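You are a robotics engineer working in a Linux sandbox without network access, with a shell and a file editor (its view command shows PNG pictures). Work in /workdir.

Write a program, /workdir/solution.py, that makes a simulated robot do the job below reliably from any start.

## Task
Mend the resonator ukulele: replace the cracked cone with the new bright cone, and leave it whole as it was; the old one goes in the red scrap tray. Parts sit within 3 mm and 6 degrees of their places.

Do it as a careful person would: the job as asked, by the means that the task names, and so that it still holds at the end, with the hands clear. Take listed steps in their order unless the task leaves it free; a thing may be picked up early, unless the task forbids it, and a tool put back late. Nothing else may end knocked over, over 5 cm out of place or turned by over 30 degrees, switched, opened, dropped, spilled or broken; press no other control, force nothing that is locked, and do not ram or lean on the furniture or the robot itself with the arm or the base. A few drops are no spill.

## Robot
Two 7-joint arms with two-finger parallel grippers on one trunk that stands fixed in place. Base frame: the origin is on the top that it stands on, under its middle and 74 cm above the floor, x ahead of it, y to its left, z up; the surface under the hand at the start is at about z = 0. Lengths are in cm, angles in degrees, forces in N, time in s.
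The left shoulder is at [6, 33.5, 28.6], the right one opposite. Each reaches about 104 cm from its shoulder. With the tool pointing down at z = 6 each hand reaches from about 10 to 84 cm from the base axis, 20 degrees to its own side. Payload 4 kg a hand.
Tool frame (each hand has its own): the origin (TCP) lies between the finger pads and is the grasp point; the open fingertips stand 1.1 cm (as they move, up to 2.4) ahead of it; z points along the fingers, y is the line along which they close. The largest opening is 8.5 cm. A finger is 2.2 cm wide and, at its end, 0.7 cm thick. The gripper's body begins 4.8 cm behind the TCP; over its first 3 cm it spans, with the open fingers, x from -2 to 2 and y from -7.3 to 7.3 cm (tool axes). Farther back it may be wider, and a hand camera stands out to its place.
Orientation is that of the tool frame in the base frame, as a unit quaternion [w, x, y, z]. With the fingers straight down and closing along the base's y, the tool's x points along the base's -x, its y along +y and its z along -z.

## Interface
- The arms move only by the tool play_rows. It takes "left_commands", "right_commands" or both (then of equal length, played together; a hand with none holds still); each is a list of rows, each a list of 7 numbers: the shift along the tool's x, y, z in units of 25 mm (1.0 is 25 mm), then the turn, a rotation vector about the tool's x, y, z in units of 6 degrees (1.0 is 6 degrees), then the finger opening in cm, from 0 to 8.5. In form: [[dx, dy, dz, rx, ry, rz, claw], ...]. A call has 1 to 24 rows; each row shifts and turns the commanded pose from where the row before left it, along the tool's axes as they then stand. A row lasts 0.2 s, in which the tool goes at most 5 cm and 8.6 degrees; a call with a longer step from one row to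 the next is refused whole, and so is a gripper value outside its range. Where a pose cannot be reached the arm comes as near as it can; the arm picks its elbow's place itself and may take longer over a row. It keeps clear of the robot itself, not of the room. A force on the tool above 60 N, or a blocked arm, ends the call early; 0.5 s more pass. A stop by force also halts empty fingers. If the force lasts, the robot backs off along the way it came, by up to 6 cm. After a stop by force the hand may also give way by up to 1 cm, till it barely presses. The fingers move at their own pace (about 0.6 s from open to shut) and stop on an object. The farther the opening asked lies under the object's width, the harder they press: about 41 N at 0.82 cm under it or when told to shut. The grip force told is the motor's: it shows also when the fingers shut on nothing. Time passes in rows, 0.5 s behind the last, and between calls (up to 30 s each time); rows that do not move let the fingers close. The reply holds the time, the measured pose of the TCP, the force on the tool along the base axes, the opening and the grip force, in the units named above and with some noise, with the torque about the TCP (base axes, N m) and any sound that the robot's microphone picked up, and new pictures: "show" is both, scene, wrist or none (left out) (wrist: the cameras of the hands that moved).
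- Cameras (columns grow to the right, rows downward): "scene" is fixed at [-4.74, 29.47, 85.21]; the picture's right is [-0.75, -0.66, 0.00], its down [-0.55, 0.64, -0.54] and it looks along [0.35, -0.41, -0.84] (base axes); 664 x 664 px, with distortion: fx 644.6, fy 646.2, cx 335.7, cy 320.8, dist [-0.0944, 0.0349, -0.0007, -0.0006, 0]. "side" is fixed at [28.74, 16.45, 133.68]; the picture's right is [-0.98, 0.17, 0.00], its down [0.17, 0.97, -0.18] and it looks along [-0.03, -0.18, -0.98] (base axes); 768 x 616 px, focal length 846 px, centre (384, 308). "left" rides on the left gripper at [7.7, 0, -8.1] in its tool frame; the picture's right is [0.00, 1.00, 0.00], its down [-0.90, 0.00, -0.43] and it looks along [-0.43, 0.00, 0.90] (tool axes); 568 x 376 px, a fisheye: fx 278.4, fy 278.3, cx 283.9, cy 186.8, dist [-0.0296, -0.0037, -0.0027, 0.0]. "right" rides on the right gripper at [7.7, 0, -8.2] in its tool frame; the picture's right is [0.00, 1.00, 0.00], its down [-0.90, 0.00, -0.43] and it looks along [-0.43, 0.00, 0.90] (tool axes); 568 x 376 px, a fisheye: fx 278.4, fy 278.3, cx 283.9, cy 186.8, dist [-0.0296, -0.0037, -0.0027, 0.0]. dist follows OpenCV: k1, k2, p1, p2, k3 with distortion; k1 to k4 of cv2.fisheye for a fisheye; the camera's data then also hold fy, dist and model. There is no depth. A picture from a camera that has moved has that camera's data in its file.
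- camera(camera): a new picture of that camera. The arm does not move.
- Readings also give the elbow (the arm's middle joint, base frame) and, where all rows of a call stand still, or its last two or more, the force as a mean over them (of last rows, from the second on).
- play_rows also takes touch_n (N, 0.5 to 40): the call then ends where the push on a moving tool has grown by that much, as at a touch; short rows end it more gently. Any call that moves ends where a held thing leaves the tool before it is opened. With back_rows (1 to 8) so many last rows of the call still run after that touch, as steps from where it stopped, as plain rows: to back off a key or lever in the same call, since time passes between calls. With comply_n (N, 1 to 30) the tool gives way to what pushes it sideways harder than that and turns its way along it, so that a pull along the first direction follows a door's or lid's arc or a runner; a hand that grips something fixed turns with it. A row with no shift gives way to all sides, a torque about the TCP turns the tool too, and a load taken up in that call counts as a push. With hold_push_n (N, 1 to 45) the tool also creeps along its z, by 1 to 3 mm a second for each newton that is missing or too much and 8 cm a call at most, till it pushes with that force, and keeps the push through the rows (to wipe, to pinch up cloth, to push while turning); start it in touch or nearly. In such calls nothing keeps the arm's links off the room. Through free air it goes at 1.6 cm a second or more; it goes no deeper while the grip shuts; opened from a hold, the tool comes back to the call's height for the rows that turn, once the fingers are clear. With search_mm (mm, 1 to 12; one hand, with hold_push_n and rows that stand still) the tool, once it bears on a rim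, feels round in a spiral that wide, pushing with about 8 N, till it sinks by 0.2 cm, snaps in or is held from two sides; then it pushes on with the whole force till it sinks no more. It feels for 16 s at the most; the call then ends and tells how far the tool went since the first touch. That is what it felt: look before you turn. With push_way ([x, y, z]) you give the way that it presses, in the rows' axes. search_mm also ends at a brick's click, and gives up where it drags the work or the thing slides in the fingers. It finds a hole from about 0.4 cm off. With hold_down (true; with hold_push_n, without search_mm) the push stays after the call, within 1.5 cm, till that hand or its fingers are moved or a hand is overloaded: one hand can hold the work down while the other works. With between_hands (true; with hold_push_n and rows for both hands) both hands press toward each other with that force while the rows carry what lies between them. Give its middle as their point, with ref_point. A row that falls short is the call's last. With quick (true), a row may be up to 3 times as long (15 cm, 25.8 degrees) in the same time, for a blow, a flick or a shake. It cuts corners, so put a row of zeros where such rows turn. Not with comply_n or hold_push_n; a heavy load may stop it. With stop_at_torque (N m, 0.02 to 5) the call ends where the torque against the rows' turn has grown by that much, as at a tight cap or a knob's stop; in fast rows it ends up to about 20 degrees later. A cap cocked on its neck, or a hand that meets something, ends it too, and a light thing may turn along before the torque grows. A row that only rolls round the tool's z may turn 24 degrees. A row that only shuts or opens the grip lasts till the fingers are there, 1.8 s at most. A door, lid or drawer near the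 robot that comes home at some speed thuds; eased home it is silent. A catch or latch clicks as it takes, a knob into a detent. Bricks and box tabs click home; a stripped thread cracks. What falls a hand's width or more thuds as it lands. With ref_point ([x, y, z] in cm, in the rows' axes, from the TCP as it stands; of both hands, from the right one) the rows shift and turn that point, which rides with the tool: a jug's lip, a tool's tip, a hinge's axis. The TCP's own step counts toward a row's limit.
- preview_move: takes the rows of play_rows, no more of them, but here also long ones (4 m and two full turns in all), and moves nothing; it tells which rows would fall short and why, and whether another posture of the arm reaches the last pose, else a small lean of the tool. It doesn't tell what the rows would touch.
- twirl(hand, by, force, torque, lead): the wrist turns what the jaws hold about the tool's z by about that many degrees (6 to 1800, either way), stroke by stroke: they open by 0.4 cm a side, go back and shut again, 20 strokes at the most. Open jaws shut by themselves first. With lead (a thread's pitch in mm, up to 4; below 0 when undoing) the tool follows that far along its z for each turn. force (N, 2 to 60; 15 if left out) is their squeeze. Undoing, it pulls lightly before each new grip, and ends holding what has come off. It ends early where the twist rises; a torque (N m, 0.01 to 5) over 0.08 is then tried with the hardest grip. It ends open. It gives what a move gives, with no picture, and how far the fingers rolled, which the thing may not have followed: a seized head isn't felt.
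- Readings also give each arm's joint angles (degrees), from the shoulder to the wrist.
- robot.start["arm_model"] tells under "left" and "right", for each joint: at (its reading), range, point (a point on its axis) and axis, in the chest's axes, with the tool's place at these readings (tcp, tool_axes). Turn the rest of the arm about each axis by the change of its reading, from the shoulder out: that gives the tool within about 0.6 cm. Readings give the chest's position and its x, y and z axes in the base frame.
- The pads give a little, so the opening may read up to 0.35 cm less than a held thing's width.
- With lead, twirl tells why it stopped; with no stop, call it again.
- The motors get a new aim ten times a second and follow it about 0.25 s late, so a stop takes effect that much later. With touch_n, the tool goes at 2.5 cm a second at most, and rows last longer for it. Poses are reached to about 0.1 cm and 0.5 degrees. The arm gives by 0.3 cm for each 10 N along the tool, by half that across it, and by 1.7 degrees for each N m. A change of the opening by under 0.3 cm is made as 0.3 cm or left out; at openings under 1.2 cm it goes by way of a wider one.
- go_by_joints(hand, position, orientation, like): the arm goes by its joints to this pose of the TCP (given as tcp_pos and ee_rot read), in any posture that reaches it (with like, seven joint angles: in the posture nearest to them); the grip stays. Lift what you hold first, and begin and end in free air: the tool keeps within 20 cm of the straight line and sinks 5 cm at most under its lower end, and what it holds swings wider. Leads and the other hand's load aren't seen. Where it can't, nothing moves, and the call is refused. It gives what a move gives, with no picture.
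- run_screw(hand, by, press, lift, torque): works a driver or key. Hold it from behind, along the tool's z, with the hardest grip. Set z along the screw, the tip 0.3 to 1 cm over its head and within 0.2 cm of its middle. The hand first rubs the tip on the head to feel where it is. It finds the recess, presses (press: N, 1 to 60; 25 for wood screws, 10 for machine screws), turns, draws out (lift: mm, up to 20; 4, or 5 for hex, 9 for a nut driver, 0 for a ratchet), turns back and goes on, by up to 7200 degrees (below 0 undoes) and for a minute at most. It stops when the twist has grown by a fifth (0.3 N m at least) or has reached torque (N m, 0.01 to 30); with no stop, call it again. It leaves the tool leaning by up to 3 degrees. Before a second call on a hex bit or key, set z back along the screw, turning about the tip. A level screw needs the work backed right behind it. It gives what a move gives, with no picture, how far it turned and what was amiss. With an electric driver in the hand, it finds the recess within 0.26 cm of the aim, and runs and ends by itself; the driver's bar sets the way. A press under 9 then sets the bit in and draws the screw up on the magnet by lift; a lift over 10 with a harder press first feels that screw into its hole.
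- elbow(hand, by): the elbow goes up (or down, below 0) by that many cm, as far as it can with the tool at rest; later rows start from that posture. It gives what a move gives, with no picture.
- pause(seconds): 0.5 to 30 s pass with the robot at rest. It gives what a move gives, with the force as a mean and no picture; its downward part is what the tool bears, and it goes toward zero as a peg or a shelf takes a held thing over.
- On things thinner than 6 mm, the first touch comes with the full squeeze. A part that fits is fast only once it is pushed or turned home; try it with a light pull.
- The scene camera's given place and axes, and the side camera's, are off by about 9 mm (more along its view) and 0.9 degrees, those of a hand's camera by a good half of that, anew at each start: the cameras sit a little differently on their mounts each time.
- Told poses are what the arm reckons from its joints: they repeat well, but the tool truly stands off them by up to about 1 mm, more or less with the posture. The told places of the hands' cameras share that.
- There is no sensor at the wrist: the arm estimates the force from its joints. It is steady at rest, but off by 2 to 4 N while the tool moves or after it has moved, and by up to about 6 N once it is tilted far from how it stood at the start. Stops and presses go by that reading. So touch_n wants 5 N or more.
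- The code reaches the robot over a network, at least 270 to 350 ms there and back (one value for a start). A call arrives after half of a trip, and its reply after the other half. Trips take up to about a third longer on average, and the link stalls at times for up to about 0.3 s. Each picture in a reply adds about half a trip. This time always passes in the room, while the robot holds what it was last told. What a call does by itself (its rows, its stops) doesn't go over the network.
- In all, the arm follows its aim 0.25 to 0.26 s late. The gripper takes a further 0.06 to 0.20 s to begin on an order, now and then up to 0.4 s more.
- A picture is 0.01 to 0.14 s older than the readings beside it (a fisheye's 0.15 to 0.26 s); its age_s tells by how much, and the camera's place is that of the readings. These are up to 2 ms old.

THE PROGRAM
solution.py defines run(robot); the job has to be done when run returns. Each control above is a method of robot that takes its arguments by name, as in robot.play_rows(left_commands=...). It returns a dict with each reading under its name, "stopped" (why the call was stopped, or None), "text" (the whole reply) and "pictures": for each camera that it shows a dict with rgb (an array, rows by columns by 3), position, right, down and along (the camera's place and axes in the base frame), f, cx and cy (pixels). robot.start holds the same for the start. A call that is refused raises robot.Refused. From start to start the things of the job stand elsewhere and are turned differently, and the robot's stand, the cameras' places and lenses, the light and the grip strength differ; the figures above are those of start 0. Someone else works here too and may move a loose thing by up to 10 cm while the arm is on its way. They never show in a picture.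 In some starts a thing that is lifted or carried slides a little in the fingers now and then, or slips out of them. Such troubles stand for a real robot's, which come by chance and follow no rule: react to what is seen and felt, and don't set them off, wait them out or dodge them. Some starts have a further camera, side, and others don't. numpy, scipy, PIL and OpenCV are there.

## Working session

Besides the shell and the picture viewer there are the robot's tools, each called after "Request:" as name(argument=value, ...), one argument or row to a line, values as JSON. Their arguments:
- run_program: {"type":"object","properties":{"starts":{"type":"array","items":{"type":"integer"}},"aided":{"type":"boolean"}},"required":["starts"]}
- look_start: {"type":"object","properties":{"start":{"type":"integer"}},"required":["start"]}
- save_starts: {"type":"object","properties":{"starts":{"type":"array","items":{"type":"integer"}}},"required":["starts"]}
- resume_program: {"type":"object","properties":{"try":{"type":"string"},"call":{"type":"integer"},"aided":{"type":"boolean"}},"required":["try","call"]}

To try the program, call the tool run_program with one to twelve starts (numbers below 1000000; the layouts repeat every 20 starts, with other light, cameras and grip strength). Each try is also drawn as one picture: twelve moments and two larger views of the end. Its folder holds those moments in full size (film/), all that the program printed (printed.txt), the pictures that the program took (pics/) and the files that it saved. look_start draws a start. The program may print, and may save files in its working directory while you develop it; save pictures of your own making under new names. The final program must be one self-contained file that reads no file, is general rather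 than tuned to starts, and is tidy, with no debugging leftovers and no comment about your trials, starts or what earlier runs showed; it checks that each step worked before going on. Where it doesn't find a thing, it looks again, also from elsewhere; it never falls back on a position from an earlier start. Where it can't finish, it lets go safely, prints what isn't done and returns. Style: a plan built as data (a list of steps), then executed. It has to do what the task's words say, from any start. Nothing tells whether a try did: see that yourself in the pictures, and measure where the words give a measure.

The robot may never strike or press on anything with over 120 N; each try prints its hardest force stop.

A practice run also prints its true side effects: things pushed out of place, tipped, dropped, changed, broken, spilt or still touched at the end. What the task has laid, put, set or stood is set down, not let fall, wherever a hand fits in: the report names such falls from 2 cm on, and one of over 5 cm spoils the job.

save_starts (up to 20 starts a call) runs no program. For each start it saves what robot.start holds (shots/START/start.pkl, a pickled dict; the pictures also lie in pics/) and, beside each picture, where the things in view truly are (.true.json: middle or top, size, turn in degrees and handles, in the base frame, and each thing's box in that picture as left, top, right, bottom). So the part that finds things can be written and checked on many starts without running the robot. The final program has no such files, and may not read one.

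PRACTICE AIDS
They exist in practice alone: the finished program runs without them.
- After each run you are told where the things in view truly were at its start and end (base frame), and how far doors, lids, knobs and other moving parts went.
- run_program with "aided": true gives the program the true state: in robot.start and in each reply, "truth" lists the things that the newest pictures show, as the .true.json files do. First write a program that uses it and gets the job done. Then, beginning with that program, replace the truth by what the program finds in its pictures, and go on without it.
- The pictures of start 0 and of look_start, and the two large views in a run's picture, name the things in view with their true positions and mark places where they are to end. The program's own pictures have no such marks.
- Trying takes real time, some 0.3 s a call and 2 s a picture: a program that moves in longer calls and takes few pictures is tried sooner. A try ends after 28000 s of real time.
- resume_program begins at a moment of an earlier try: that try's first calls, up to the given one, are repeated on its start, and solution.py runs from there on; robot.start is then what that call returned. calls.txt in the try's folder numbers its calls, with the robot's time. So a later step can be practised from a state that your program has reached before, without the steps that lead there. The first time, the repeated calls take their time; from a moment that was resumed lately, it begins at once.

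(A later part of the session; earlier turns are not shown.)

View /workdir/tmp/a.png

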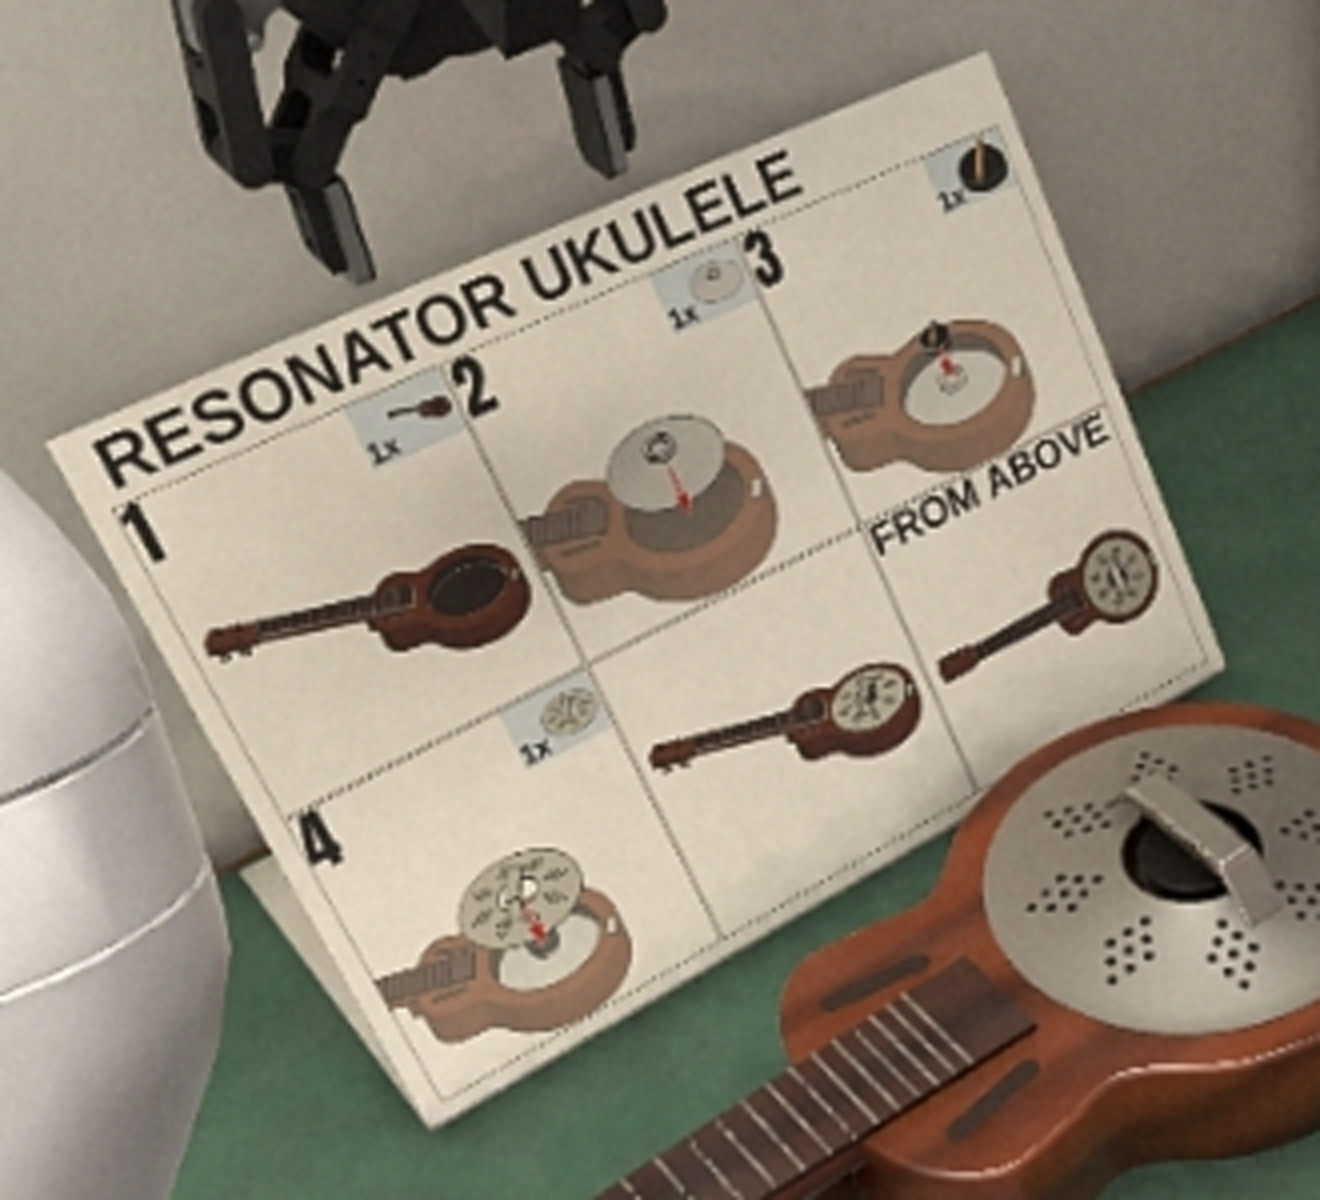

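View /workdir/tmp/b.png

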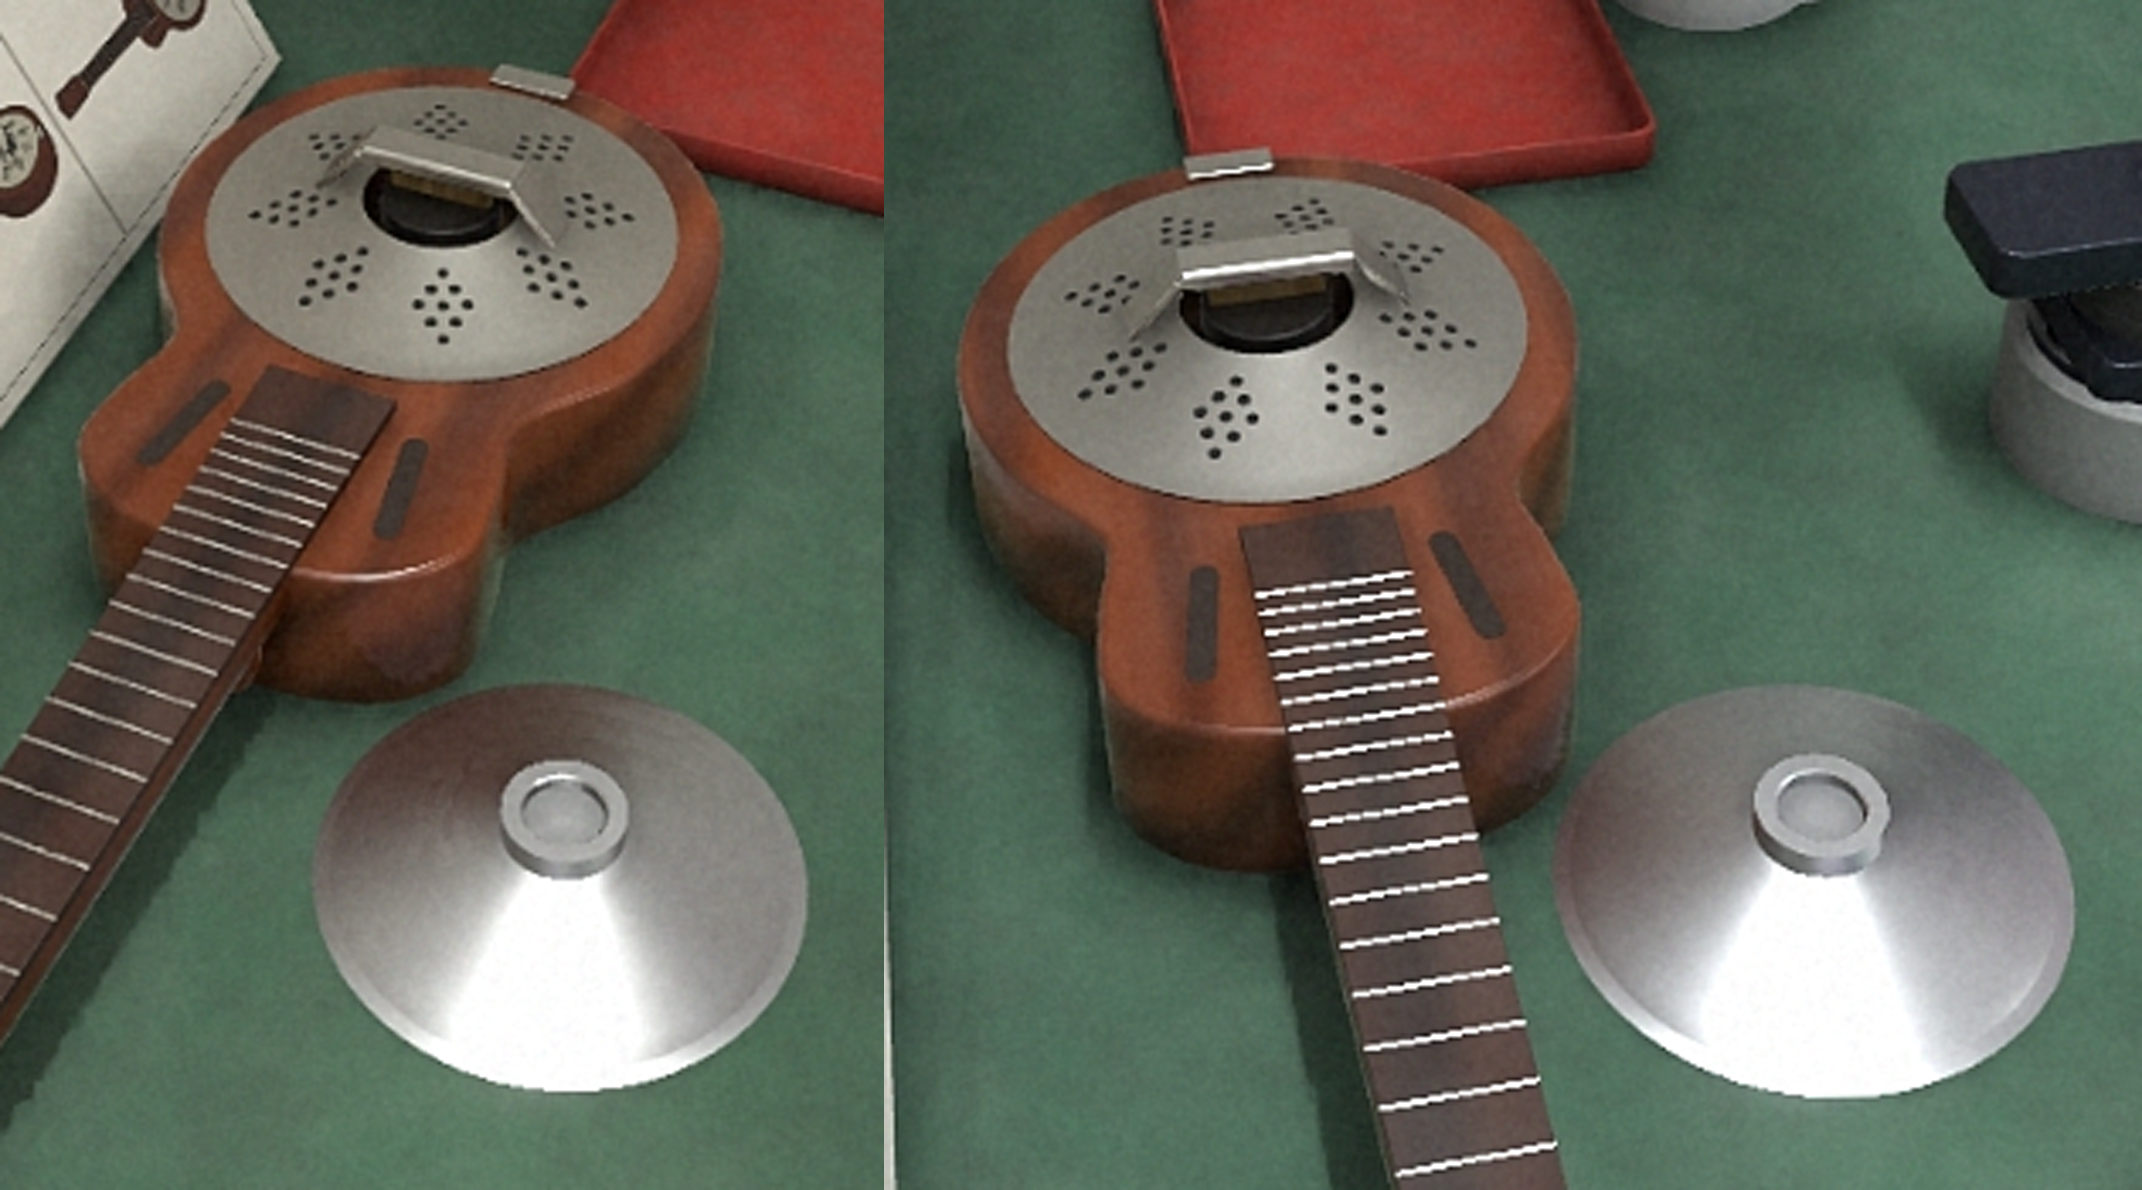

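```bash
cd /workdir; mkdir -p dev; cat > dev/base.py <<'E'
import pickle
import numpy as np
from scipy.spatial.transform import Rotation as Rot

def quat_to_R(q):
    return Rot.from_quat([q[1], q[2], q[3], q[0]]).as_matrix()

def down(yaw, lean=0.0):
    return (Rot.from_euler('z', yaw, degrees=True) * Rot.from_euler('y', 180 + lean, degrees=True)).as_matrix()

class Arm:
    def __init__(self, robot):
        self.robot = robot
        self.last = robot.start
        self.grip = {h: min(8.5, robot.start[h + '_grip_width']) for h in ('left', 'right')}
        self.log = []
    def pose(self, h):
        return np.array(self.last[h + '_tcp_pos'], float), quat_to_R(self.last[h + '_ee_rot'])
    def rows(self, h, p, R, grip, step=3.0, turn=8.0):
        p0, R0 = self.pose(h)
        rv = Rot.from_matrix(R0.T @ R).as_rotvec()
        n = int(max(1, np.ceil(np.linalg.norm(p - p0) / step), np.ceil(np.degrees(np.linalg.norm(rv)) / turn)))
        out = []
        for i in range(n):
            Ri = R0 @ Rot.from_rotvec(rv * i / n).as_matrix()
            out.append(list(Ri.T @ (p - p0) / n / 2.5) + list(np.degrees(rv) / n / 6) + [grip])
        return [[float(x) for x in r] for r in out]
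    def move(self, h, p, R, grip=None, step=3.0, **kw):
        if grip is not None: self.grip[h] = grip
        rows = self.rows(h, np.array(p, float), R, self.grip[h], step)
        for i in range(0, len(rows), 24):
            self.last = self.robot.play_rows(**{h + '_commands': rows[i:i + 24]}, **kw)
            if self.last['stopped']: break
        self.say(h, 'move', p)
        return self.last
    def jaws(self, h, g, n=1, **kw):
        self.grip[h] = g
        self.last = self.robot.play_rows(**{h + '_commands': [[0, 0, 0, 0, 0, 0, g]] * n}, **kw)
        self.say(h, 'jaws', g)
    def say(self, h, what, x):
        r = self.last
        print(what, np.round(x, 2), '->', r['t'], r[h + '_tcp_pos'], r[h + '_ee_rot'], 'F', r[h + '_contact_force'], 'w', r[h + '_grip_width'], r[h + '_finger_force'], r['stopped'], r[h+'_joint angles'], [k for k in r if 'sound' in k and r[k]] )
    def snap(self, cam, tag):
        r = self.robot.camera(camera=cam)
        self.log.append((tag, cam, r))
        return r
    def save(self):
        pickle.dump(self.log, open('log.pkl', 'wb'))

def truth(r, name):
    for t in r['truth'] if isinstance(r['truth'], list) else r['truth']['things']:
        if t['name'] == name and 'centre' in t: return t
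E
cat > dev/e1.py <<'E'
def run(robot):
    import os; print(os.getcwd(), os.listdir('.'))
    print(robot.start['truth'])
    a = Arm(robot)
    c = np.array(truth(robot.start, 'cover plate')['centre'])
    b = np.array(truth(robot.start, 'bright cone')['centre'])
    a.move('left', [35, 42, 35], down(0))
    print(a.last['text'])
    for yaw, z, off in [(0, 25, 0), (0, 18, 0), (0, 13, 0), (-45, 16, 0), (-90, 16, 0), (45, 16, 0), (90, 16, 0)]:
        a.move('right', [c[0], c[1], z], down(yaw))
        r = a.snap('right', f'cover {yaw} {z}')
    print(r.keys(), r['text'])
    a.move('right', [c[0], c[1], 16], down(0))
    a.move('right', [b[0], b[1], 16], down(0))
    a.snap('right', 'bright 16')
    a.move('right', [b[0], b[1], 7], down(0))
    a.snap('right', 'bright 7')
    a.move('right', [b[0], b[1], 16], down(0))
    a.move('right', [c[0]-10, c[1], 13], down(0, -35))
    a.snap('right', 'cover oblique')
    a.move('right', [c[0], c[1], 30], down(0, -35))
    a.snap('right', 'leaflet')
    a.snap('scene', 'scene'); a.snap('side', 'side')
    a.save()
E
cat dev/base.py dev/e1.py > solution.py
```

```text
(no output)
```

Request:
run_program(
  starts=[0],
  aided=true,
)

```text
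start 0: the program ran to its end; ended at 39 s after 27 calls; force stops 0; side effects: none; picture: runs/002_start0/film.png
truly, at the start (base frame, cm): bright cone middle [27.3, 16.5, 1.6], turned -90.0 degrees; bridge biscuit middle [39.8, -4.5, 7.2], turned -90.0 degrees; cover plate middle [39.8, -4.5, 7.4], turned -90.0 degrees; cracked cone middle [39.8, -4.5, 5.0], turned -90.0 degrees; red scrap tray top [31.3, -28.0, 0.4], turned 90.0 degrees; resonator ukulele middle [39.8, 14.5, 3.5], turned -90.0 degrees; ukulele leaflet middle [62.6, 2.9, 13.3], turned -91.0 degrees; red scrap tray middle [31.3, -28.0, 1.0], turned -90.0 degrees
truly, at the end (base frame, cm): bright cone middle [27.3, 16.5, 1.6], turned -90.0 degrees; bridge biscuit middle [39.8, -4.5, 7.2], turned -90.0 degrees; cover plate middle [39.8, -4.5, 7.4], turned -90.0 degrees; cracked cone middle [39.8, -4.5, 5.0], turned -90.0 degrees; red scrap tray top [31.3, -28.0, 0.4], turned 90.0 degrees; resonator ukulele middle [39.8, 14.5, 3.5], turned -90.0 degrees; ukulele leaflet middle [62.6, 2.9, 13.3], turned -91.0 degrees; red scrap tray middle [31.3, -28.0, 1.0], turned -90.0 degrees; cork pad middle [24.3, 60.0, 1.0], turned -90.0 degrees; bushing nut middle [47.3, 64.5, 1.4], turned -5.0 degrees; bushing nut middle [47.3, 67.9, 1.4], turned -22.0 degrees
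1, 0.01]
right_grip_width: 8.52
right_finger_force: 0.1
right_joint angles: [-14.8, 17.6, -46.2, 98.1, 13.4, 70.1, 145.3]
right_elbow: [17.71, -36.88, 68.8]
left joints allow a turn about the tool's z of: [50.0, -360.0]
chest position: [0.0, -0.0, 28.58]
chest axes: [[1.0, 0.0, 0.0], [0.0, 1.0, 0.0], [0.0, 0.0, 1.0]]
move [39.8 -4.5 25. ] -> 5.8 [39.83, -4.45, 25.0] [0.0, 0.0, 1.0, -0.002] F [0.2, -1.4, -1.7] w 8.52 0.0 None [10.7, 27.7, -44.6, 89.8, 20.3, 71.0, 121.2] []
move [39.8 -4.5 18. ] -> 7.7 [39.76, -4.51, 17.96] [-0.001, 0.0, 1.0, -0.001] F [-1.3, -1.1, -1.5] w 8.52 0.0 None [12.3, 32.2, -42.2, 97.4, 24.4, 60.1, 117.5] []
move [39.8 -4.5 13. ] -> 9.4 [39.8, -4.46, 13.1] [0.002, 0.0, 1.0, 0.002] F [-0.9, 1.0, 0.9] w 8.52 0.1 None [14.0, 36.0, -39.5, 101.5, 28.2, 52.5, 114.3] []
move [39.8 -4.5 16. ] -> 12.0 [39.8, -4.45, 15.99] [0.0, 0.383, 0.924, 0.0] F [0.3, 0.8, -2.4] w 8.52 0.0 None [20.2, 30.6, -29.3, 99.3, 17.8, 54.7, 78.4] []
move [39.8 -4.5 16. ] -> 14.7 [39.8, -4.55, 15.94] [-0.002, 0.708, 0.706, -0.001] F [-2.6, -0.2, -2.6] w 8.52 0.0 None [27.5, 28.7, -17.8, 99.6, 10.4, 53.4, 40.5] []
move [39.8 -4.5 16. ] -> 19.4 [39.8, -4.56, 15.97] [0.002, -0.383, 0.924, 0.001] F [-1.7, -0.6, 0.6] w 8.52 0.1 None [6.5, 37.8, -52.7, 99.2, 34.3, 60.2, 153.9] []
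move [39.8 -4.5 16. ] -> 22.0 [39.88, -4.47, 15.97] [0.0, -0.707, 0.707, 0.001] F [-0.1, -0.3, -1.5] w 8.52 0.2 None [-2.5, 62.1, -89.4, 98.5, 62.5, 85.3, 175.3] []
dict_keys(['stopped', 'text', 'taken', 'truth', 'pictures']) taken
move [39.8 -4.5 16. ] -> 25.7 [39.72, -4.56, 15.97] [0.002, 0.002, 1.0, -0.003] F [-0.6, 0.8, 0.4] w 8.52 0.2 None [-0.3, 48.8, -72.2, 98.8, 49.6, 71.1, 95.1] []
move [27.3 16.5 16. ] -> 28.4 [27.14, 16.46, 15.99] [-0.002, -0.003, 1.0, -0.002] F [-0.5, 2.8, -0.1] w 8.52 0.1 None [36.6, 54.4, -64.3, 78.0, 48.6, 77.2, 79.0] []
move [27.3 16.5  7. ] -> 30.3 [27.35, 16.59, 7.06] [0.002, -0.003, 1.0, 0.001] F [-2.0, 0.4, 1.7] w 8.52 0.0 None [37.4, 60.9, -59.8, 83.5, 55.0, 67.6, 74.6] []
move [27.3 16.5 16. ] -> 32.4 [27.3, 16.45, 16.02] [-0.002, 0.002, 1.0, 0.004] F [0.0, -1.5, -2.1] w 8.52 0.2 None [35.8, 54.5, -65.1, 78.7, 49.2, 76.6, 78.2] []
move [29.8 -4.5 13. ] -> 34.9 [29.79, -4.51, 13.14] [0.3, -0.002, 0.954, -0.002] F [-1.5, -0.9, -2.7] w 8.52 0.1 None [39.6, 34.3, -52.3, 131.8, 78.6, 63.5, 31.0] []
move [39.8 -4.5 30. ] -> 37.8 [39.79, -4.49, 30.0] [0.301, -0.001, 0.953, -0.001] F [-5.0, -0.2, -1.9] w 8.52 0.1 None [8.3, 16.2, -64.2, 110.2, 55.9, 62.5, 82.6] []
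```

```bash
cd /workdir; ls . runs runs/002_start0 runs/002_start0/pics; head -c 1500 runs/002_start0/printed.txt; cat runs/002_start0/calls.txt | head -8
```

```text
.:
dev
pics
runs
shots
solution.py
start0
tmp

runs:
002_start0

runs/002_start0:
calls.txt
film
film.png
log.pkl
pics
printed.txt
solution.py

runs/002_start0/pics:
000_left.json
000_left.png
000_right.json
000_right.png
000_scene.json
000_scene.png
000_side.json
000_side.png
004_right.json
004_right.png
006_right.json
006_right.png
008_right.json
008_right.png
011_right.json
011_right.png
013_right.json
013_right.png
016_right.json
016_right.png
018_right.json
018_right.png
022_right.json
022_right.png
024_right.json
024_right.png
028_right.json
028_right.png
031_right.json
031_right.png
032_scene.json
032_scene.png
033_side.json
033_side.png
/workdir/runs/002_start0 ['.link', 'solution.py', 'printed.txt', 'pics']
[{'name': 'bright cone', 'centre': [27.3, 16.5, 1.6], 'size': [15.1, 15.1, 3.1], 'yaw': -90.0, 'tilt': 0, 'foot_top_z': [0.0, 3.1]}, {'name': 'bridge biscuit', 'centre': [39.8, -4.5, 7.2], 'size': [4.4, 4.4, 2.2], 'yaw': -90.0, 'tilt': 0, 'foot_top_z': [6.1, 8.3]}, {'name': 'cover plate', 'centre': [39.8, -4.5, 7.4], 'size': [17.2, 17.2, 3.9], 'yaw': -90.0, 'tilt': 0, 'foot_top_z': [5.4, 9.3]}, {'name': 'cracked cone', 'centre': [39.8, -4.5, 5.0], 'size': [15.1, 15.1, 3.1], 'yaw': -90.0, 'tilt': 0, 'foot_top_z': [3.4, 6.5]}, {'name': 'red scrap tray', 'top': [31.3, -28.0, 0.4], 'size': [17.6, 17.6], 'yaw': 90.0}, {'name': 'resonator ukulele', 'centre': [39.8, 14.5, 3.5], 'size': [58.6, 20.6, 7.0], 'yaw': -90.0, 'tilt': 0, 'foot_top_z': [0.0, 7.0]}, {'name': 'ukulele leaflet', 'centre': [62.6, 2.9, 13.3], 'size': [42.0, 19.3, 26.5], 'yaw': -91.0, 'tilt': 0, 'foot_top_z': [0.0, 26.5]}, {'name':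 'red scrap tray', 'centre': [31.3, -28.0, 1.0], 'size': [18.5, 18.5, 2.0], 'yaw': -90.0, 'tilt': 0, 'foot_top_z': [0.0, 2.0]}]
move [35 42 35] -> 3.7 [35.03, 42.02, 35.0] [0.002, -0.001, 1.0, -0.001] F [1.5, 0.9, -2.4] w 8.52 0.0 None [-94.2, 18.7, -97.6, 98.2, 18.6, 84.5, 174.3] []
t: 3.7
left_tcp_pos: [35.03, 42.02, 35.0]
left_ee_rot: [0.002, -0.001, 1.0, -0.001]
left_contact_force: [1.5, 0.9, -2.4]
left_torque: [-0.04, 0.13, 0.01]
left_grip_width: 8.52
left_finger_force: 0.0
left_joint angles: [-94.2, 18.7, -97.61 3.7 s play_rows
2 5.8 s play_rows
3 6.1 s camera
4 7.7 s play_rows
5 8.0 s camera
6 9.4 s play_rows
7 9.8 s camera
8 12.0 s play_rows
```

```bash
cd /workdir; cat > dev/mont.py <<'E'
import sys,cv2,numpy as np
def mont(files,out,cols=3,s=1.0,labels=None):
    ims=[]
    for k,f in enumerate(files):
        im=cv2.imread(f) if isinstance(f,str) else f.copy()
        if s!=1: im=cv2.resize(im,None,fx=s,fy=s,interpolation=cv2.INTER_CUBIC if s>1 else cv2.INTER_AREA)
        lab=labels[k] if labels else (f.split('/')[-1][:-4] if isinstance(f,str) else str(k))
        cv2.putText(im,lab,(5,18),0,0.55,(0,255,255),1,cv2.LINE_AA)
        ims.append(im)
    H=max(i.shape[0] for i in ims);W=max(i.shape[1] for i in ims)
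    ims=[cv2.copyMakeBorder(i,0,H-i.shape[0],0,W-i.shape[1],0) for i in ims]
    while len(ims)%cols: ims.append(np.zeros_like(ims[0]))
    cv2.imwrite(out,np.vstack([np.hstack(ims[j:j+cols]) for j in range(0,len(ims),cols)]))
if __name__=='__main__':
    mont(sys.argv[4:],sys.argv[1],int(sys.argv[2]),float(sys.argv[3]))
E
python dev/mont.py tmp/a.png 3 1.1 runs/002_start0/pics/0{04,06,08,11,13,16,18,22,24,28,31}_right.png
```

```text
(no output)
```

View /workdir/tmp/a.png

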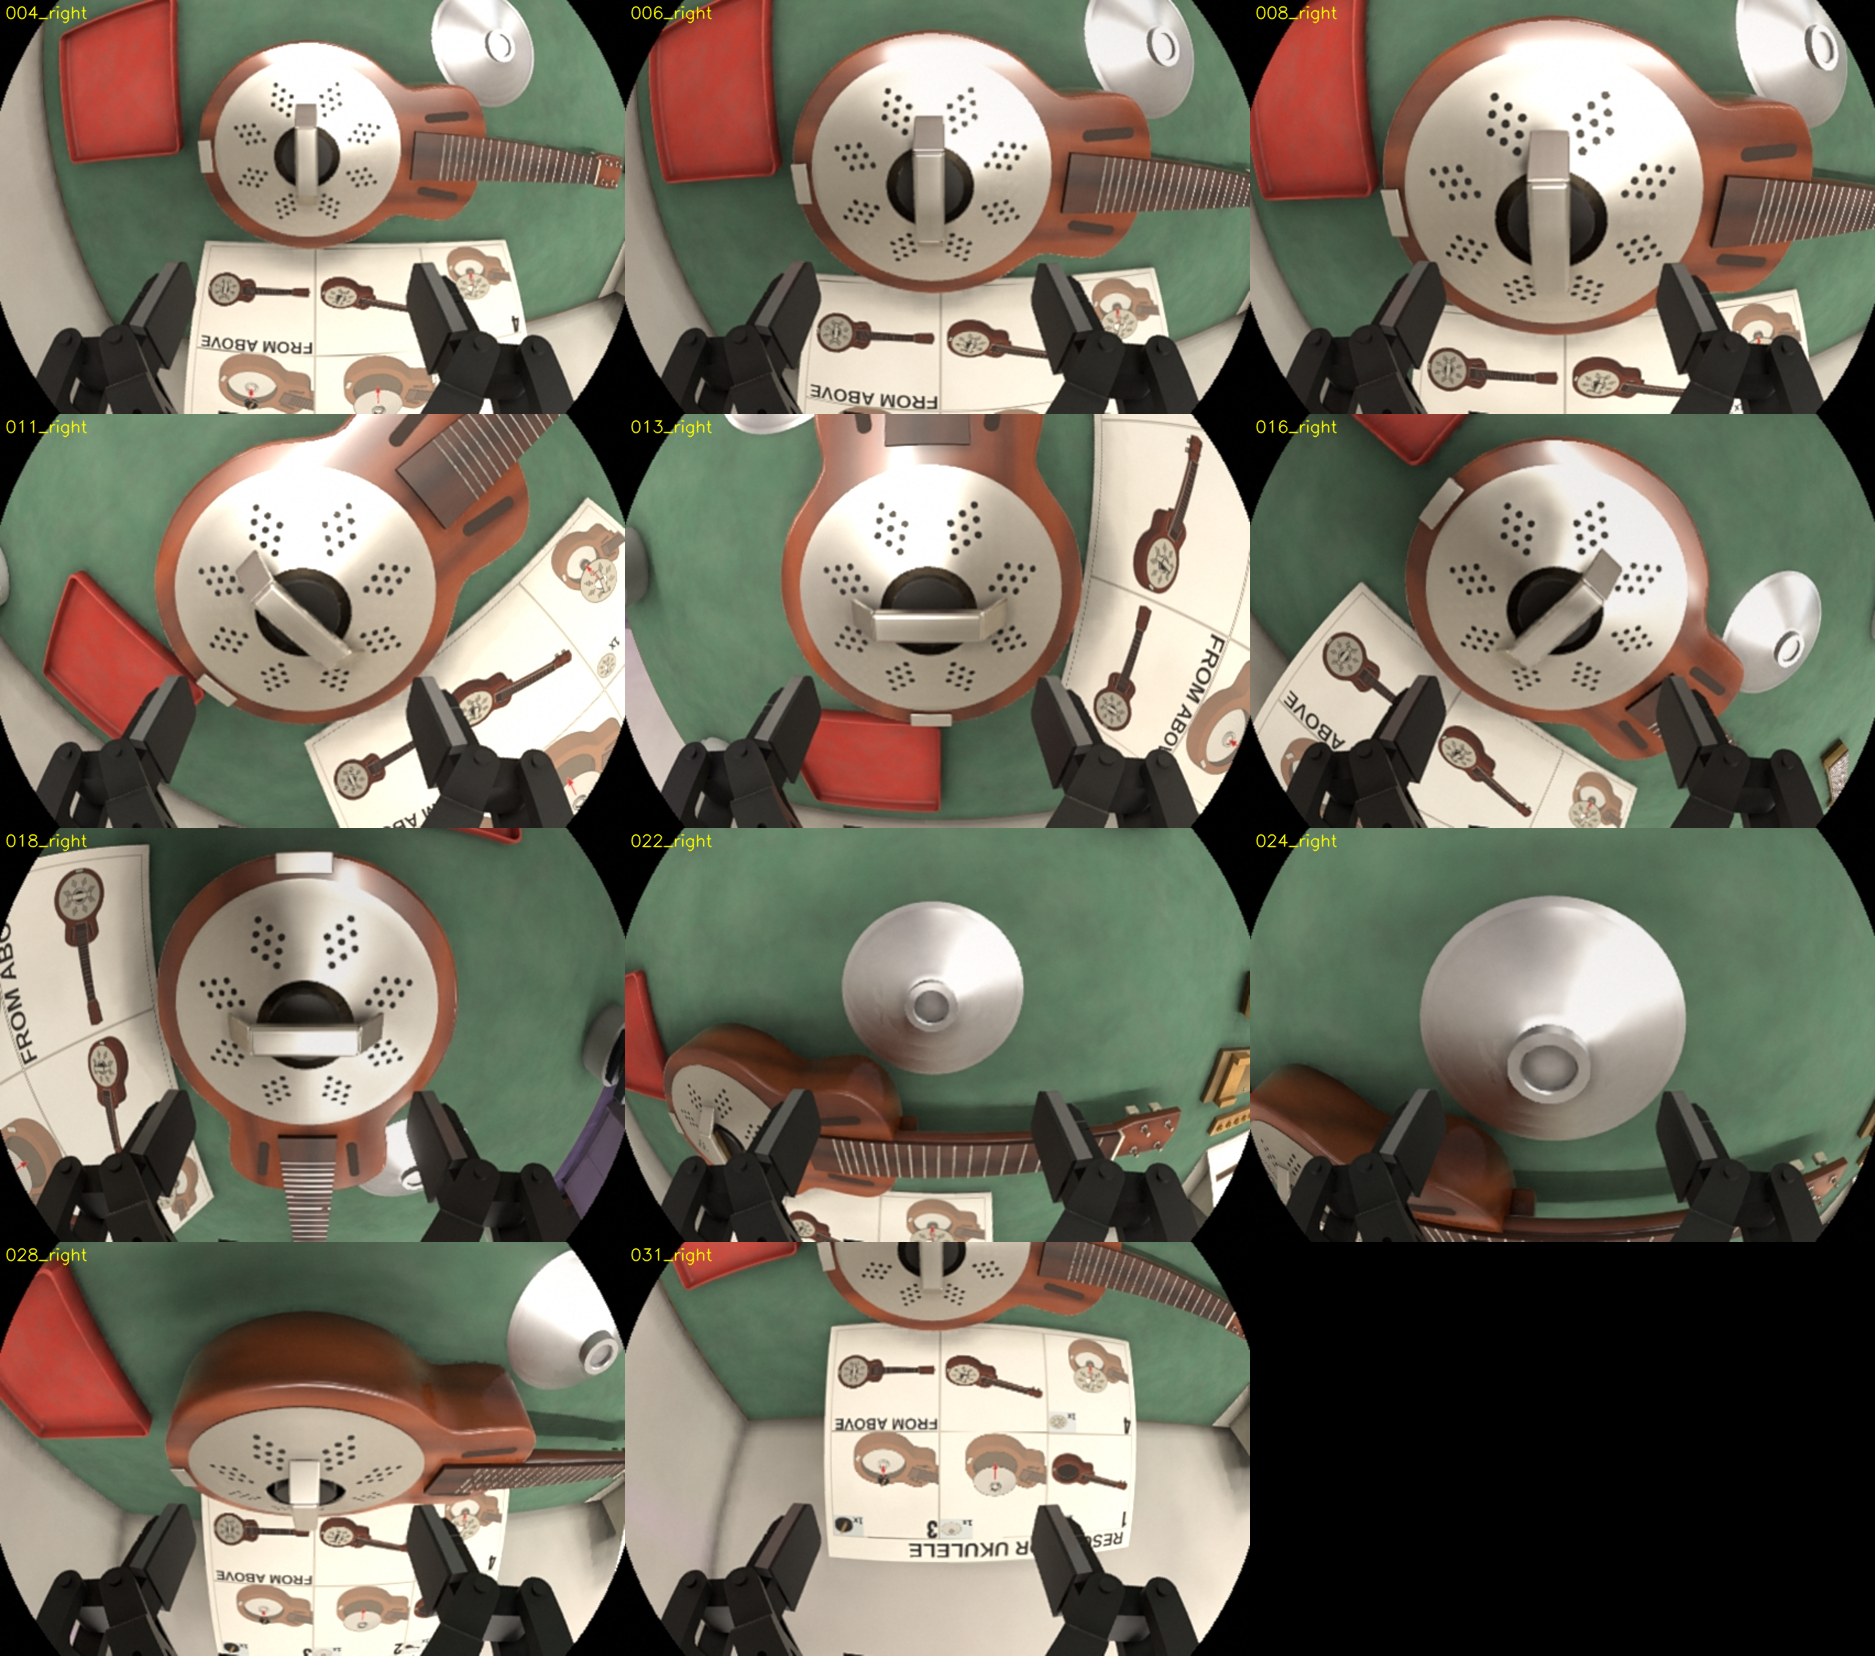

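```bash
cd /workdir; cat > dev/cam.py <<'E'
import numpy as np, cv2, json
from scipy.spatial.transform import Rotation as Rot
class Cam:
    def __init__(s, pic, fix=None):
        s.pic=pic
        s.rgb=pic.get('rgb')
        s.p=np.array(pic['position'],float)
        R=np.array([pic['right'],pic['down'],pic['along']],float).T
        u,_,vt=np.linalg.svd(R); s.R=u@vt
        if fix is not None:
            s.p=s.p+s.R@fix[:3]; s.R=s.R@Rot.from_rotvec(fix[3:6]).as_matrix()
        s.f=np.array([pic['f'],pic.get('fy',pic['f'])]); s.c=np.array([pic['cx'],pic['cy']])
        s.d=np.array(pic.get('dist',[0]*5),float); s.fish=pic.get('model')=='fisheye'
    def proj(s,P):
        q=(np.asarray(P,float)-s.p)@s.R
        if s.fish:
            r=np.hypot(q[...,0],q[...,1])+1e-12; t=np.arctan2(r,q[...,2]); t2=t*t
            td=t*(1+t2*(s.d[0]+t2*(s.d[1]+t2*(s.d[2]+t2*s.d[3]))))
            return q[...,:2]*(td/r)[...,None]*s.f+s.c
        x=q[...,0]/q[...,2];y=q[...,1]/q[...,2];r2=x*x+y*y;k1,k2,p1,p2,k3=s.d
        g=1+r2*(k1+r2*(k2+r2*k3))
        return np.stack([x*g+2*p1*x*y+p2*(r2+2*x*x),y*g+p1*(r2+2*y*y)+2*p2*x*y],-1)*s.f+s.c
    def ray(s,uv):
        m=(np.asarray(uv,float)-s.c)/s.f
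        if s.fish:
            td=np.hypot(m[...,0],m[...,1])+1e-12;t=td.copy()
            for _ in range(12):
                t2=t*t;t=td/(1+t2*(s.d[0]+t2*(s.d[1]+t2*(s.d[2]+t2*s.d[3]))))
            q=np.concatenate([m*(np.sin(t)/td)[...,None],np.cos(t)[...,None]],-1)
        else:
            x=m.copy()
            for _ in range(12):
                r2=(x*x).sum(-1,keepdims=True);x=m/(1+r2*(s.d[0]+r2*(s.d[1]+r2*s.d[4])))
            q=np.concatenate([x,np.ones_like(x[...,:1])],-1);q/=np.linalg.norm(q,axis=-1,keepdims=True)
        return q@s.R.T
    def onz(s,uv,z):
        d=s.ray(uv);return s.p+d*((z-s.p[2])/d[...,2])[...,None]
def load(f):
    p=json.load(open(f[:-4]+'.json'));p['rgb']=cv2.imread(f)[...,::-1].copy();return p
def topview(cam,c,half,z,res):
    g=np.arange(-half,half,res)
    X,Y=np.meshgrid(c[0]+g,c[1]+g,indexing='ij')
    Z=z(np.hypot(X-c[0],Y-c[1])) if callable(z) else np.full_like(X,z)
    uv=cam.proj(np.stack([X,Y,Z],-1)).astype(np.float32)
    return cv2.remap(cam.rgb,uv[...,0],uv[...,1],cv2.INTER_CUBIC)
E
cat > tmp/ba.py <<'E'
import sys;sys.path.insert(0,'dev')
from cam import *
import pickle
from scipy.optimize import least_squares
from scipy import ndimage as ndi
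log=pickle.load(open('runs/002_start0/log.pkl','rb'))
pics=[r['pictures'][c] for t,c,r in log if t.startswith('cover') and 'obl' not in t]
def dots(rgb):
    g=rgb.astype(np.float32).mean(2)
    bg=cv2.morphologyEx(g,cv2.MORPH_CLOSE,cv2.getStructuringElement(cv2.MORPH_ELLIPSE,(13,13)))
    d=(bg-g)/(bg+10)
    lab,n=ndi.label(d>0.35);out=[]
    for i,sl in enumerate(ndi.find_objects(lab)):
        m=lab[sl]==i+1
        if 4<=m.sum()<=100 and max(m.shape)<=12 and bg[sl][m].mean()>110:
            w=(d[sl]-0.3)*m;yy,xx=np.mgrid[sl]
            out.append([(xx*w).sum()/w.sum(),(yy*w).sum()/w.sum()])
    return np.array(out)
D=[dots(p['rgb']) for p in pics]
import matplotlib
E
python - <<'E'
import sys;sys.path.insert(0,'dev')
exec(open('tmp/ba.py').read().replace('import matplotlib',''))
from mont import mont
ims=[]
for p,d in zip(pics,D):
    cam=Cam(p)
    im=topview(cam,[39.8,-4.5],10,lambda r:np.interp(r,[0,2.7,7.5,20],[7.3,7.3,6.1,6.1]),0.04)[...,::-1].copy()
    ims.append(im)
    P=cam.onz(d,6.7)-[39.8,-4.5,0]
    P=P[np.hypot(P[:,0],P[:,1])<8]
    print(len(P),P.mean(0))
mont(ims,'tmp/a.png',4)
E
```

```text
73 [-0.03964114 -0.53744776  6.7       ]
73 [-0.01337356 -0.53046313  6.7       ]
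73 [ 0.02608787 -0.57238771  6.7       ]
73 [-0.51238719 -0.40675116  6.7       ]
71 [-5.81957838e-01 -1.46029697e-03  6.70000000e+00]
72 [ 0.30516753 -0.45455228  6.7       ]
70 [0.36209945 0.12337189 6.7       ]
```

View /workdir/tmp/a.png

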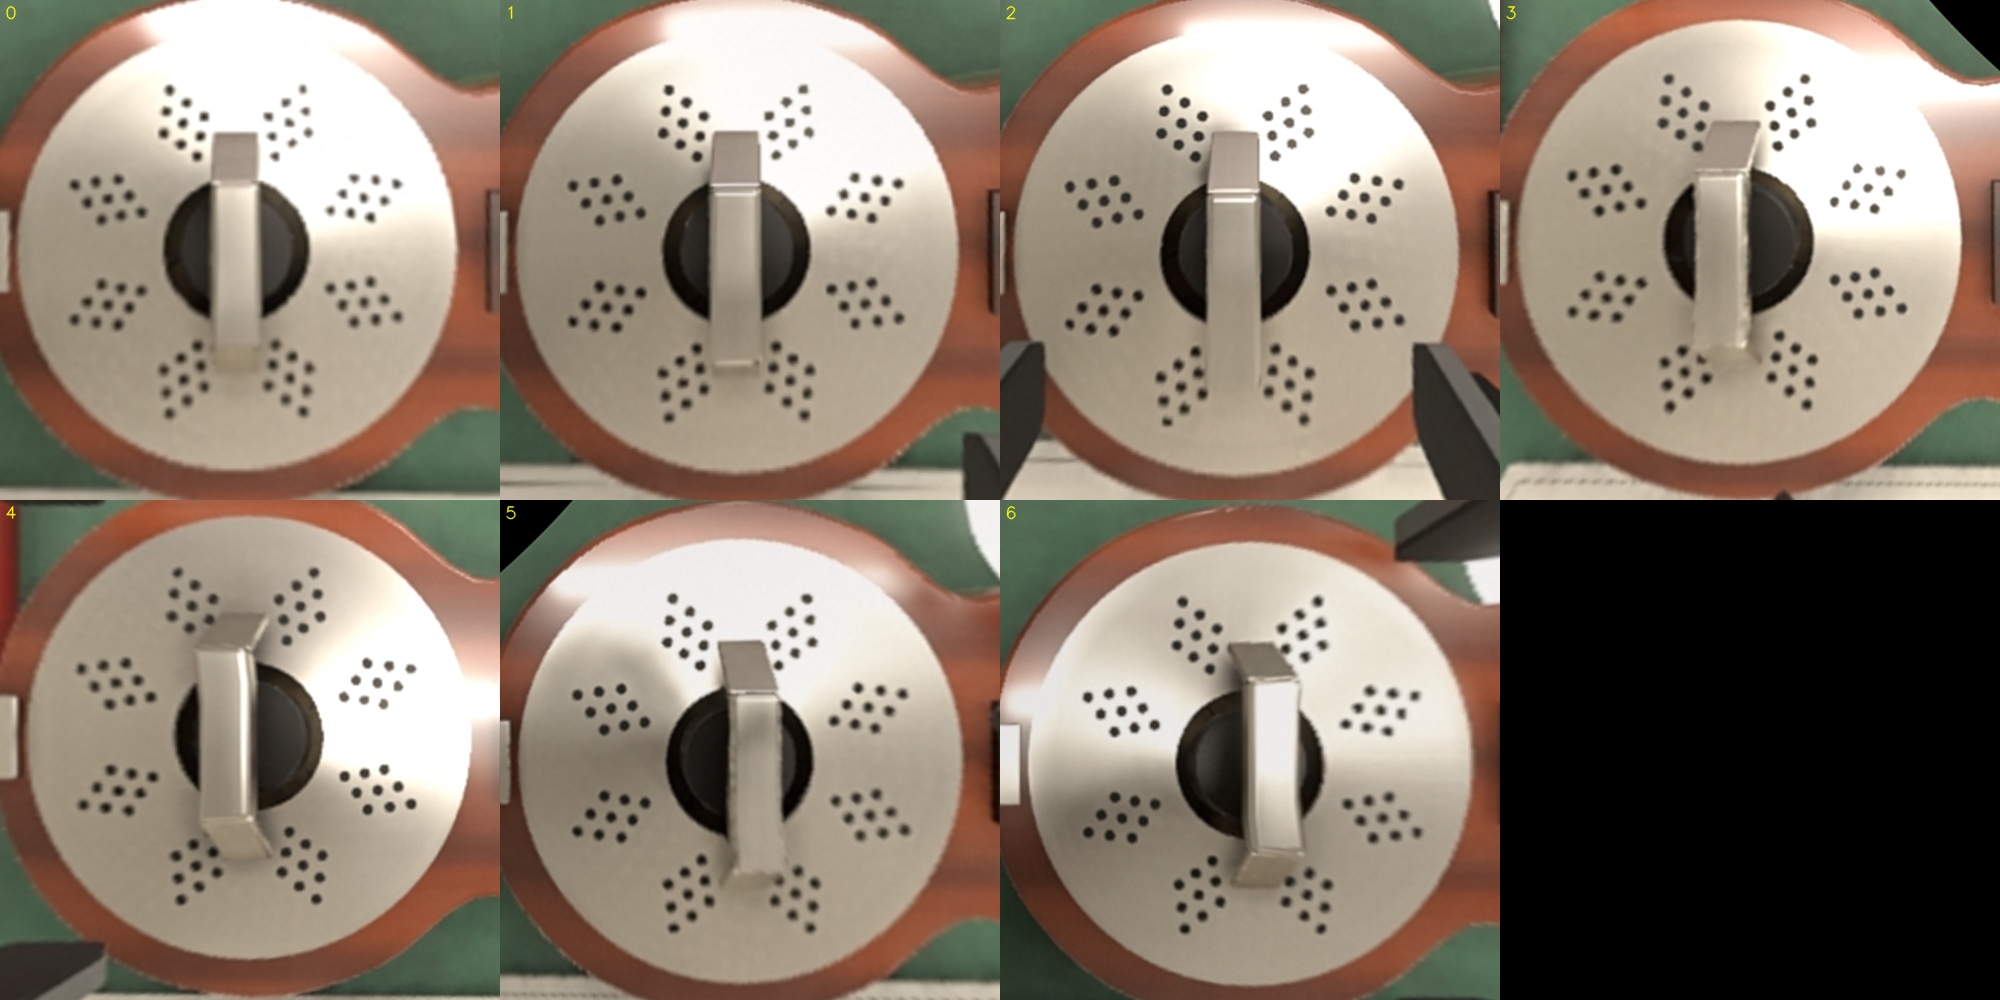

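```bash
cd /workdir; cat >> tmp/ba.py <<'E'
E
python - <<'E'
import sys;sys.path.insert(0,'dev')
exec(open('tmp/ba.py').read().replace('import matplotlib',''))
np.set_printoptions(precision=3,suppress=True,linewidth=150)
base=np.array([[5.5+a*0.72,b*0.45,6.7-a*0.17] for a,b in [(-2,0),(-1,-1),(-1,1),(0,-2),(0,0),(0,2),(1,-1),(1,1),(2,0)]])
def model(base,pose):
    out=[]
    for k in range(8):
        out.append(base@Rot.from_euler('z',22.5+45*k+pose[2],degrees=True).as_matrix().T)
    return np.vstack(out)+[pose[0],pose[1],0]
def match(x,tol):
    M=model(x[9:36].reshape(9,3),x[6:9]);out=[]
    for p,d in zip(pics,D):
        uv=Cam(p,x[:6]).proj(M);dd=np.linalg.norm(uv[:,None]-d[None],axis=2)
        j=dd.argmin(1);ok=dd.min(1)<tol;out.append((np.nonzero(ok)[0],d[j[ok]]))
    return out
def res(x,m,intr=False):
    M=model(x[9:36].reshape(9,3),x[6:9]);r=[]
    for p,(i,d) in zip(pics,m):
        c=Cam(p,x[:6])
        if intr: c.f=c.f*(1+x[36]);c.c=c.c+x[37:39];c.d=c.d+[x[39],0,0,0]
        r.append((c.proj(M[i])-d).ravel())
    return np.concatenate(r+[[x[9+13]*100]])
x=np.r_[0.5,0,0,0,0,0,39.8,-4.5,0,base.ravel()]
for tol in [6,5,4,3,2,2]:
    m=match(x,tol);s=least_squares(res,x,args=(m,),loss='soft_l1',f_scale=0.5);x=s.x
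    print(tol,[len(i) for i,_ in m],np.sqrt((s.fun**2).mean()))
print(x[:3],np.degrees(x[3:6]),x[6:9]);print(x[9:].reshape(9,3))
k=0
for i,d in m:
    r=s.fun[k:k+2*len(i)].reshape(-1,2);k+=2*len(i);print(r.mean(0),r.std(0))
s2=least_squares(res,np.r_[x,0,0,0,0],args=(m,True),loss='soft_l1',f_scale=0.5);print(np.sqrt((s2.fun**2).mean()),s2.x[:9],s2.x[36:]);print(s2.x[9:36].reshape(9,3))
np.save('tmp/x.npy',x)
E
```

```text
6 [72, 72, 72, 71, 70, 71, 69] 0.1676606618338685
5 [72, 72, 72, 71, 70, 71, 69] 0.16766060044826633
4 [72, 72, 72, 71, 70, 71, 69] 0.16766056805018145
3 [72, 72, 72, 71, 70, 71, 69] 0.16766054843844366
2 [72, 72, 72, 71, 70, 71, 69] 0.16766054810691317
2 [72, 72, 72, 71, 70, 71, 69] 0.16766054439551048
[1.04  0.083 0.549] [ 0.246 -1.68   3.204] [39.812 -4.534 -3.517]
[[ 4.012  0.     6.988]
 [ 4.698 -0.41   6.832]
 [ 4.697  0.411  6.832]
 [ 5.349 -0.846  6.68 ]
 [ 5.419 -0.     6.676]
 [ 5.351  0.849  6.678]
 [ 6.106 -0.424  6.518]
 [ 6.104  0.428  6.519]
 [ 6.822  0.002  6.364]]
[0.02  0.054] [0.109 0.13 ]
[-0.293  0.008] [0.101 0.093]
[-0.056  0.082] [0.091 0.082]
[ 0.13 -0.11] [0.095 0.146]
[-0.013  0.016] [0.082 0.076]
[ 0.304 -0.067] [0.106 0.106]
[-0.073  0.006] [0.167 0.08 ]
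0.16639499222026627 [ 1.062  0.06   0.612  0.001 -0.029  0.058 39.812 -4.534 -3.677] [ 0.002  0.412  0.902 -0.014]
[[ 4.007 -0.     6.921]
 [ 4.694 -0.41   6.765]
 [ 4.693  0.411  6.765]
 [ 5.346 -0.846  6.61 ]
 [ 5.416  0.     6.606]
 [ 5.348  0.849  6.608]
 [ 6.105 -0.424  6.446]
 [ 6.104  0.428  6.447]
 [ 6.824  0.002  6.29 ]]
```

```bash
cd /workdir; python - <<'E'
import sys;sys.path.insert(0,'dev')
from cam import *
from mont import mont
ims=[];labs=[]
for i,c in [(0,'side'),(10,'side'),(6,'side'),(7,'side'),(2,'scene'),(15,'scene')]:
    cam=Cam(load(f'shots/{i}/pics/000_{c}.png'))
    im=topview(cam,[30,5],70,0,0.22)[::-1,::-1,::-1].copy()
    for x in range(-30,100,10):
        v=int((100-x)/0.22);cv2.line(im,(0,v),(640,v),(255,255,0) if x else (0,0,255),1);cv2.putText(im,str(x),(0,v),0,0.4,(255,255,255))
    for y in range(-60,80,10):
        u=int((75-y)/0.22);cv2.line(im,(u,0),(u,640),(255,255,0) if y else (0,0,255),1);cv2.putText(im,str(y),(u,630),0,0.4,(255,255,255))
    ims.append(im);labs.append(f'{i} {c}')
mont(ims,'tmp/a.png',3,1,labs)
E
```

```text
(no output)
```

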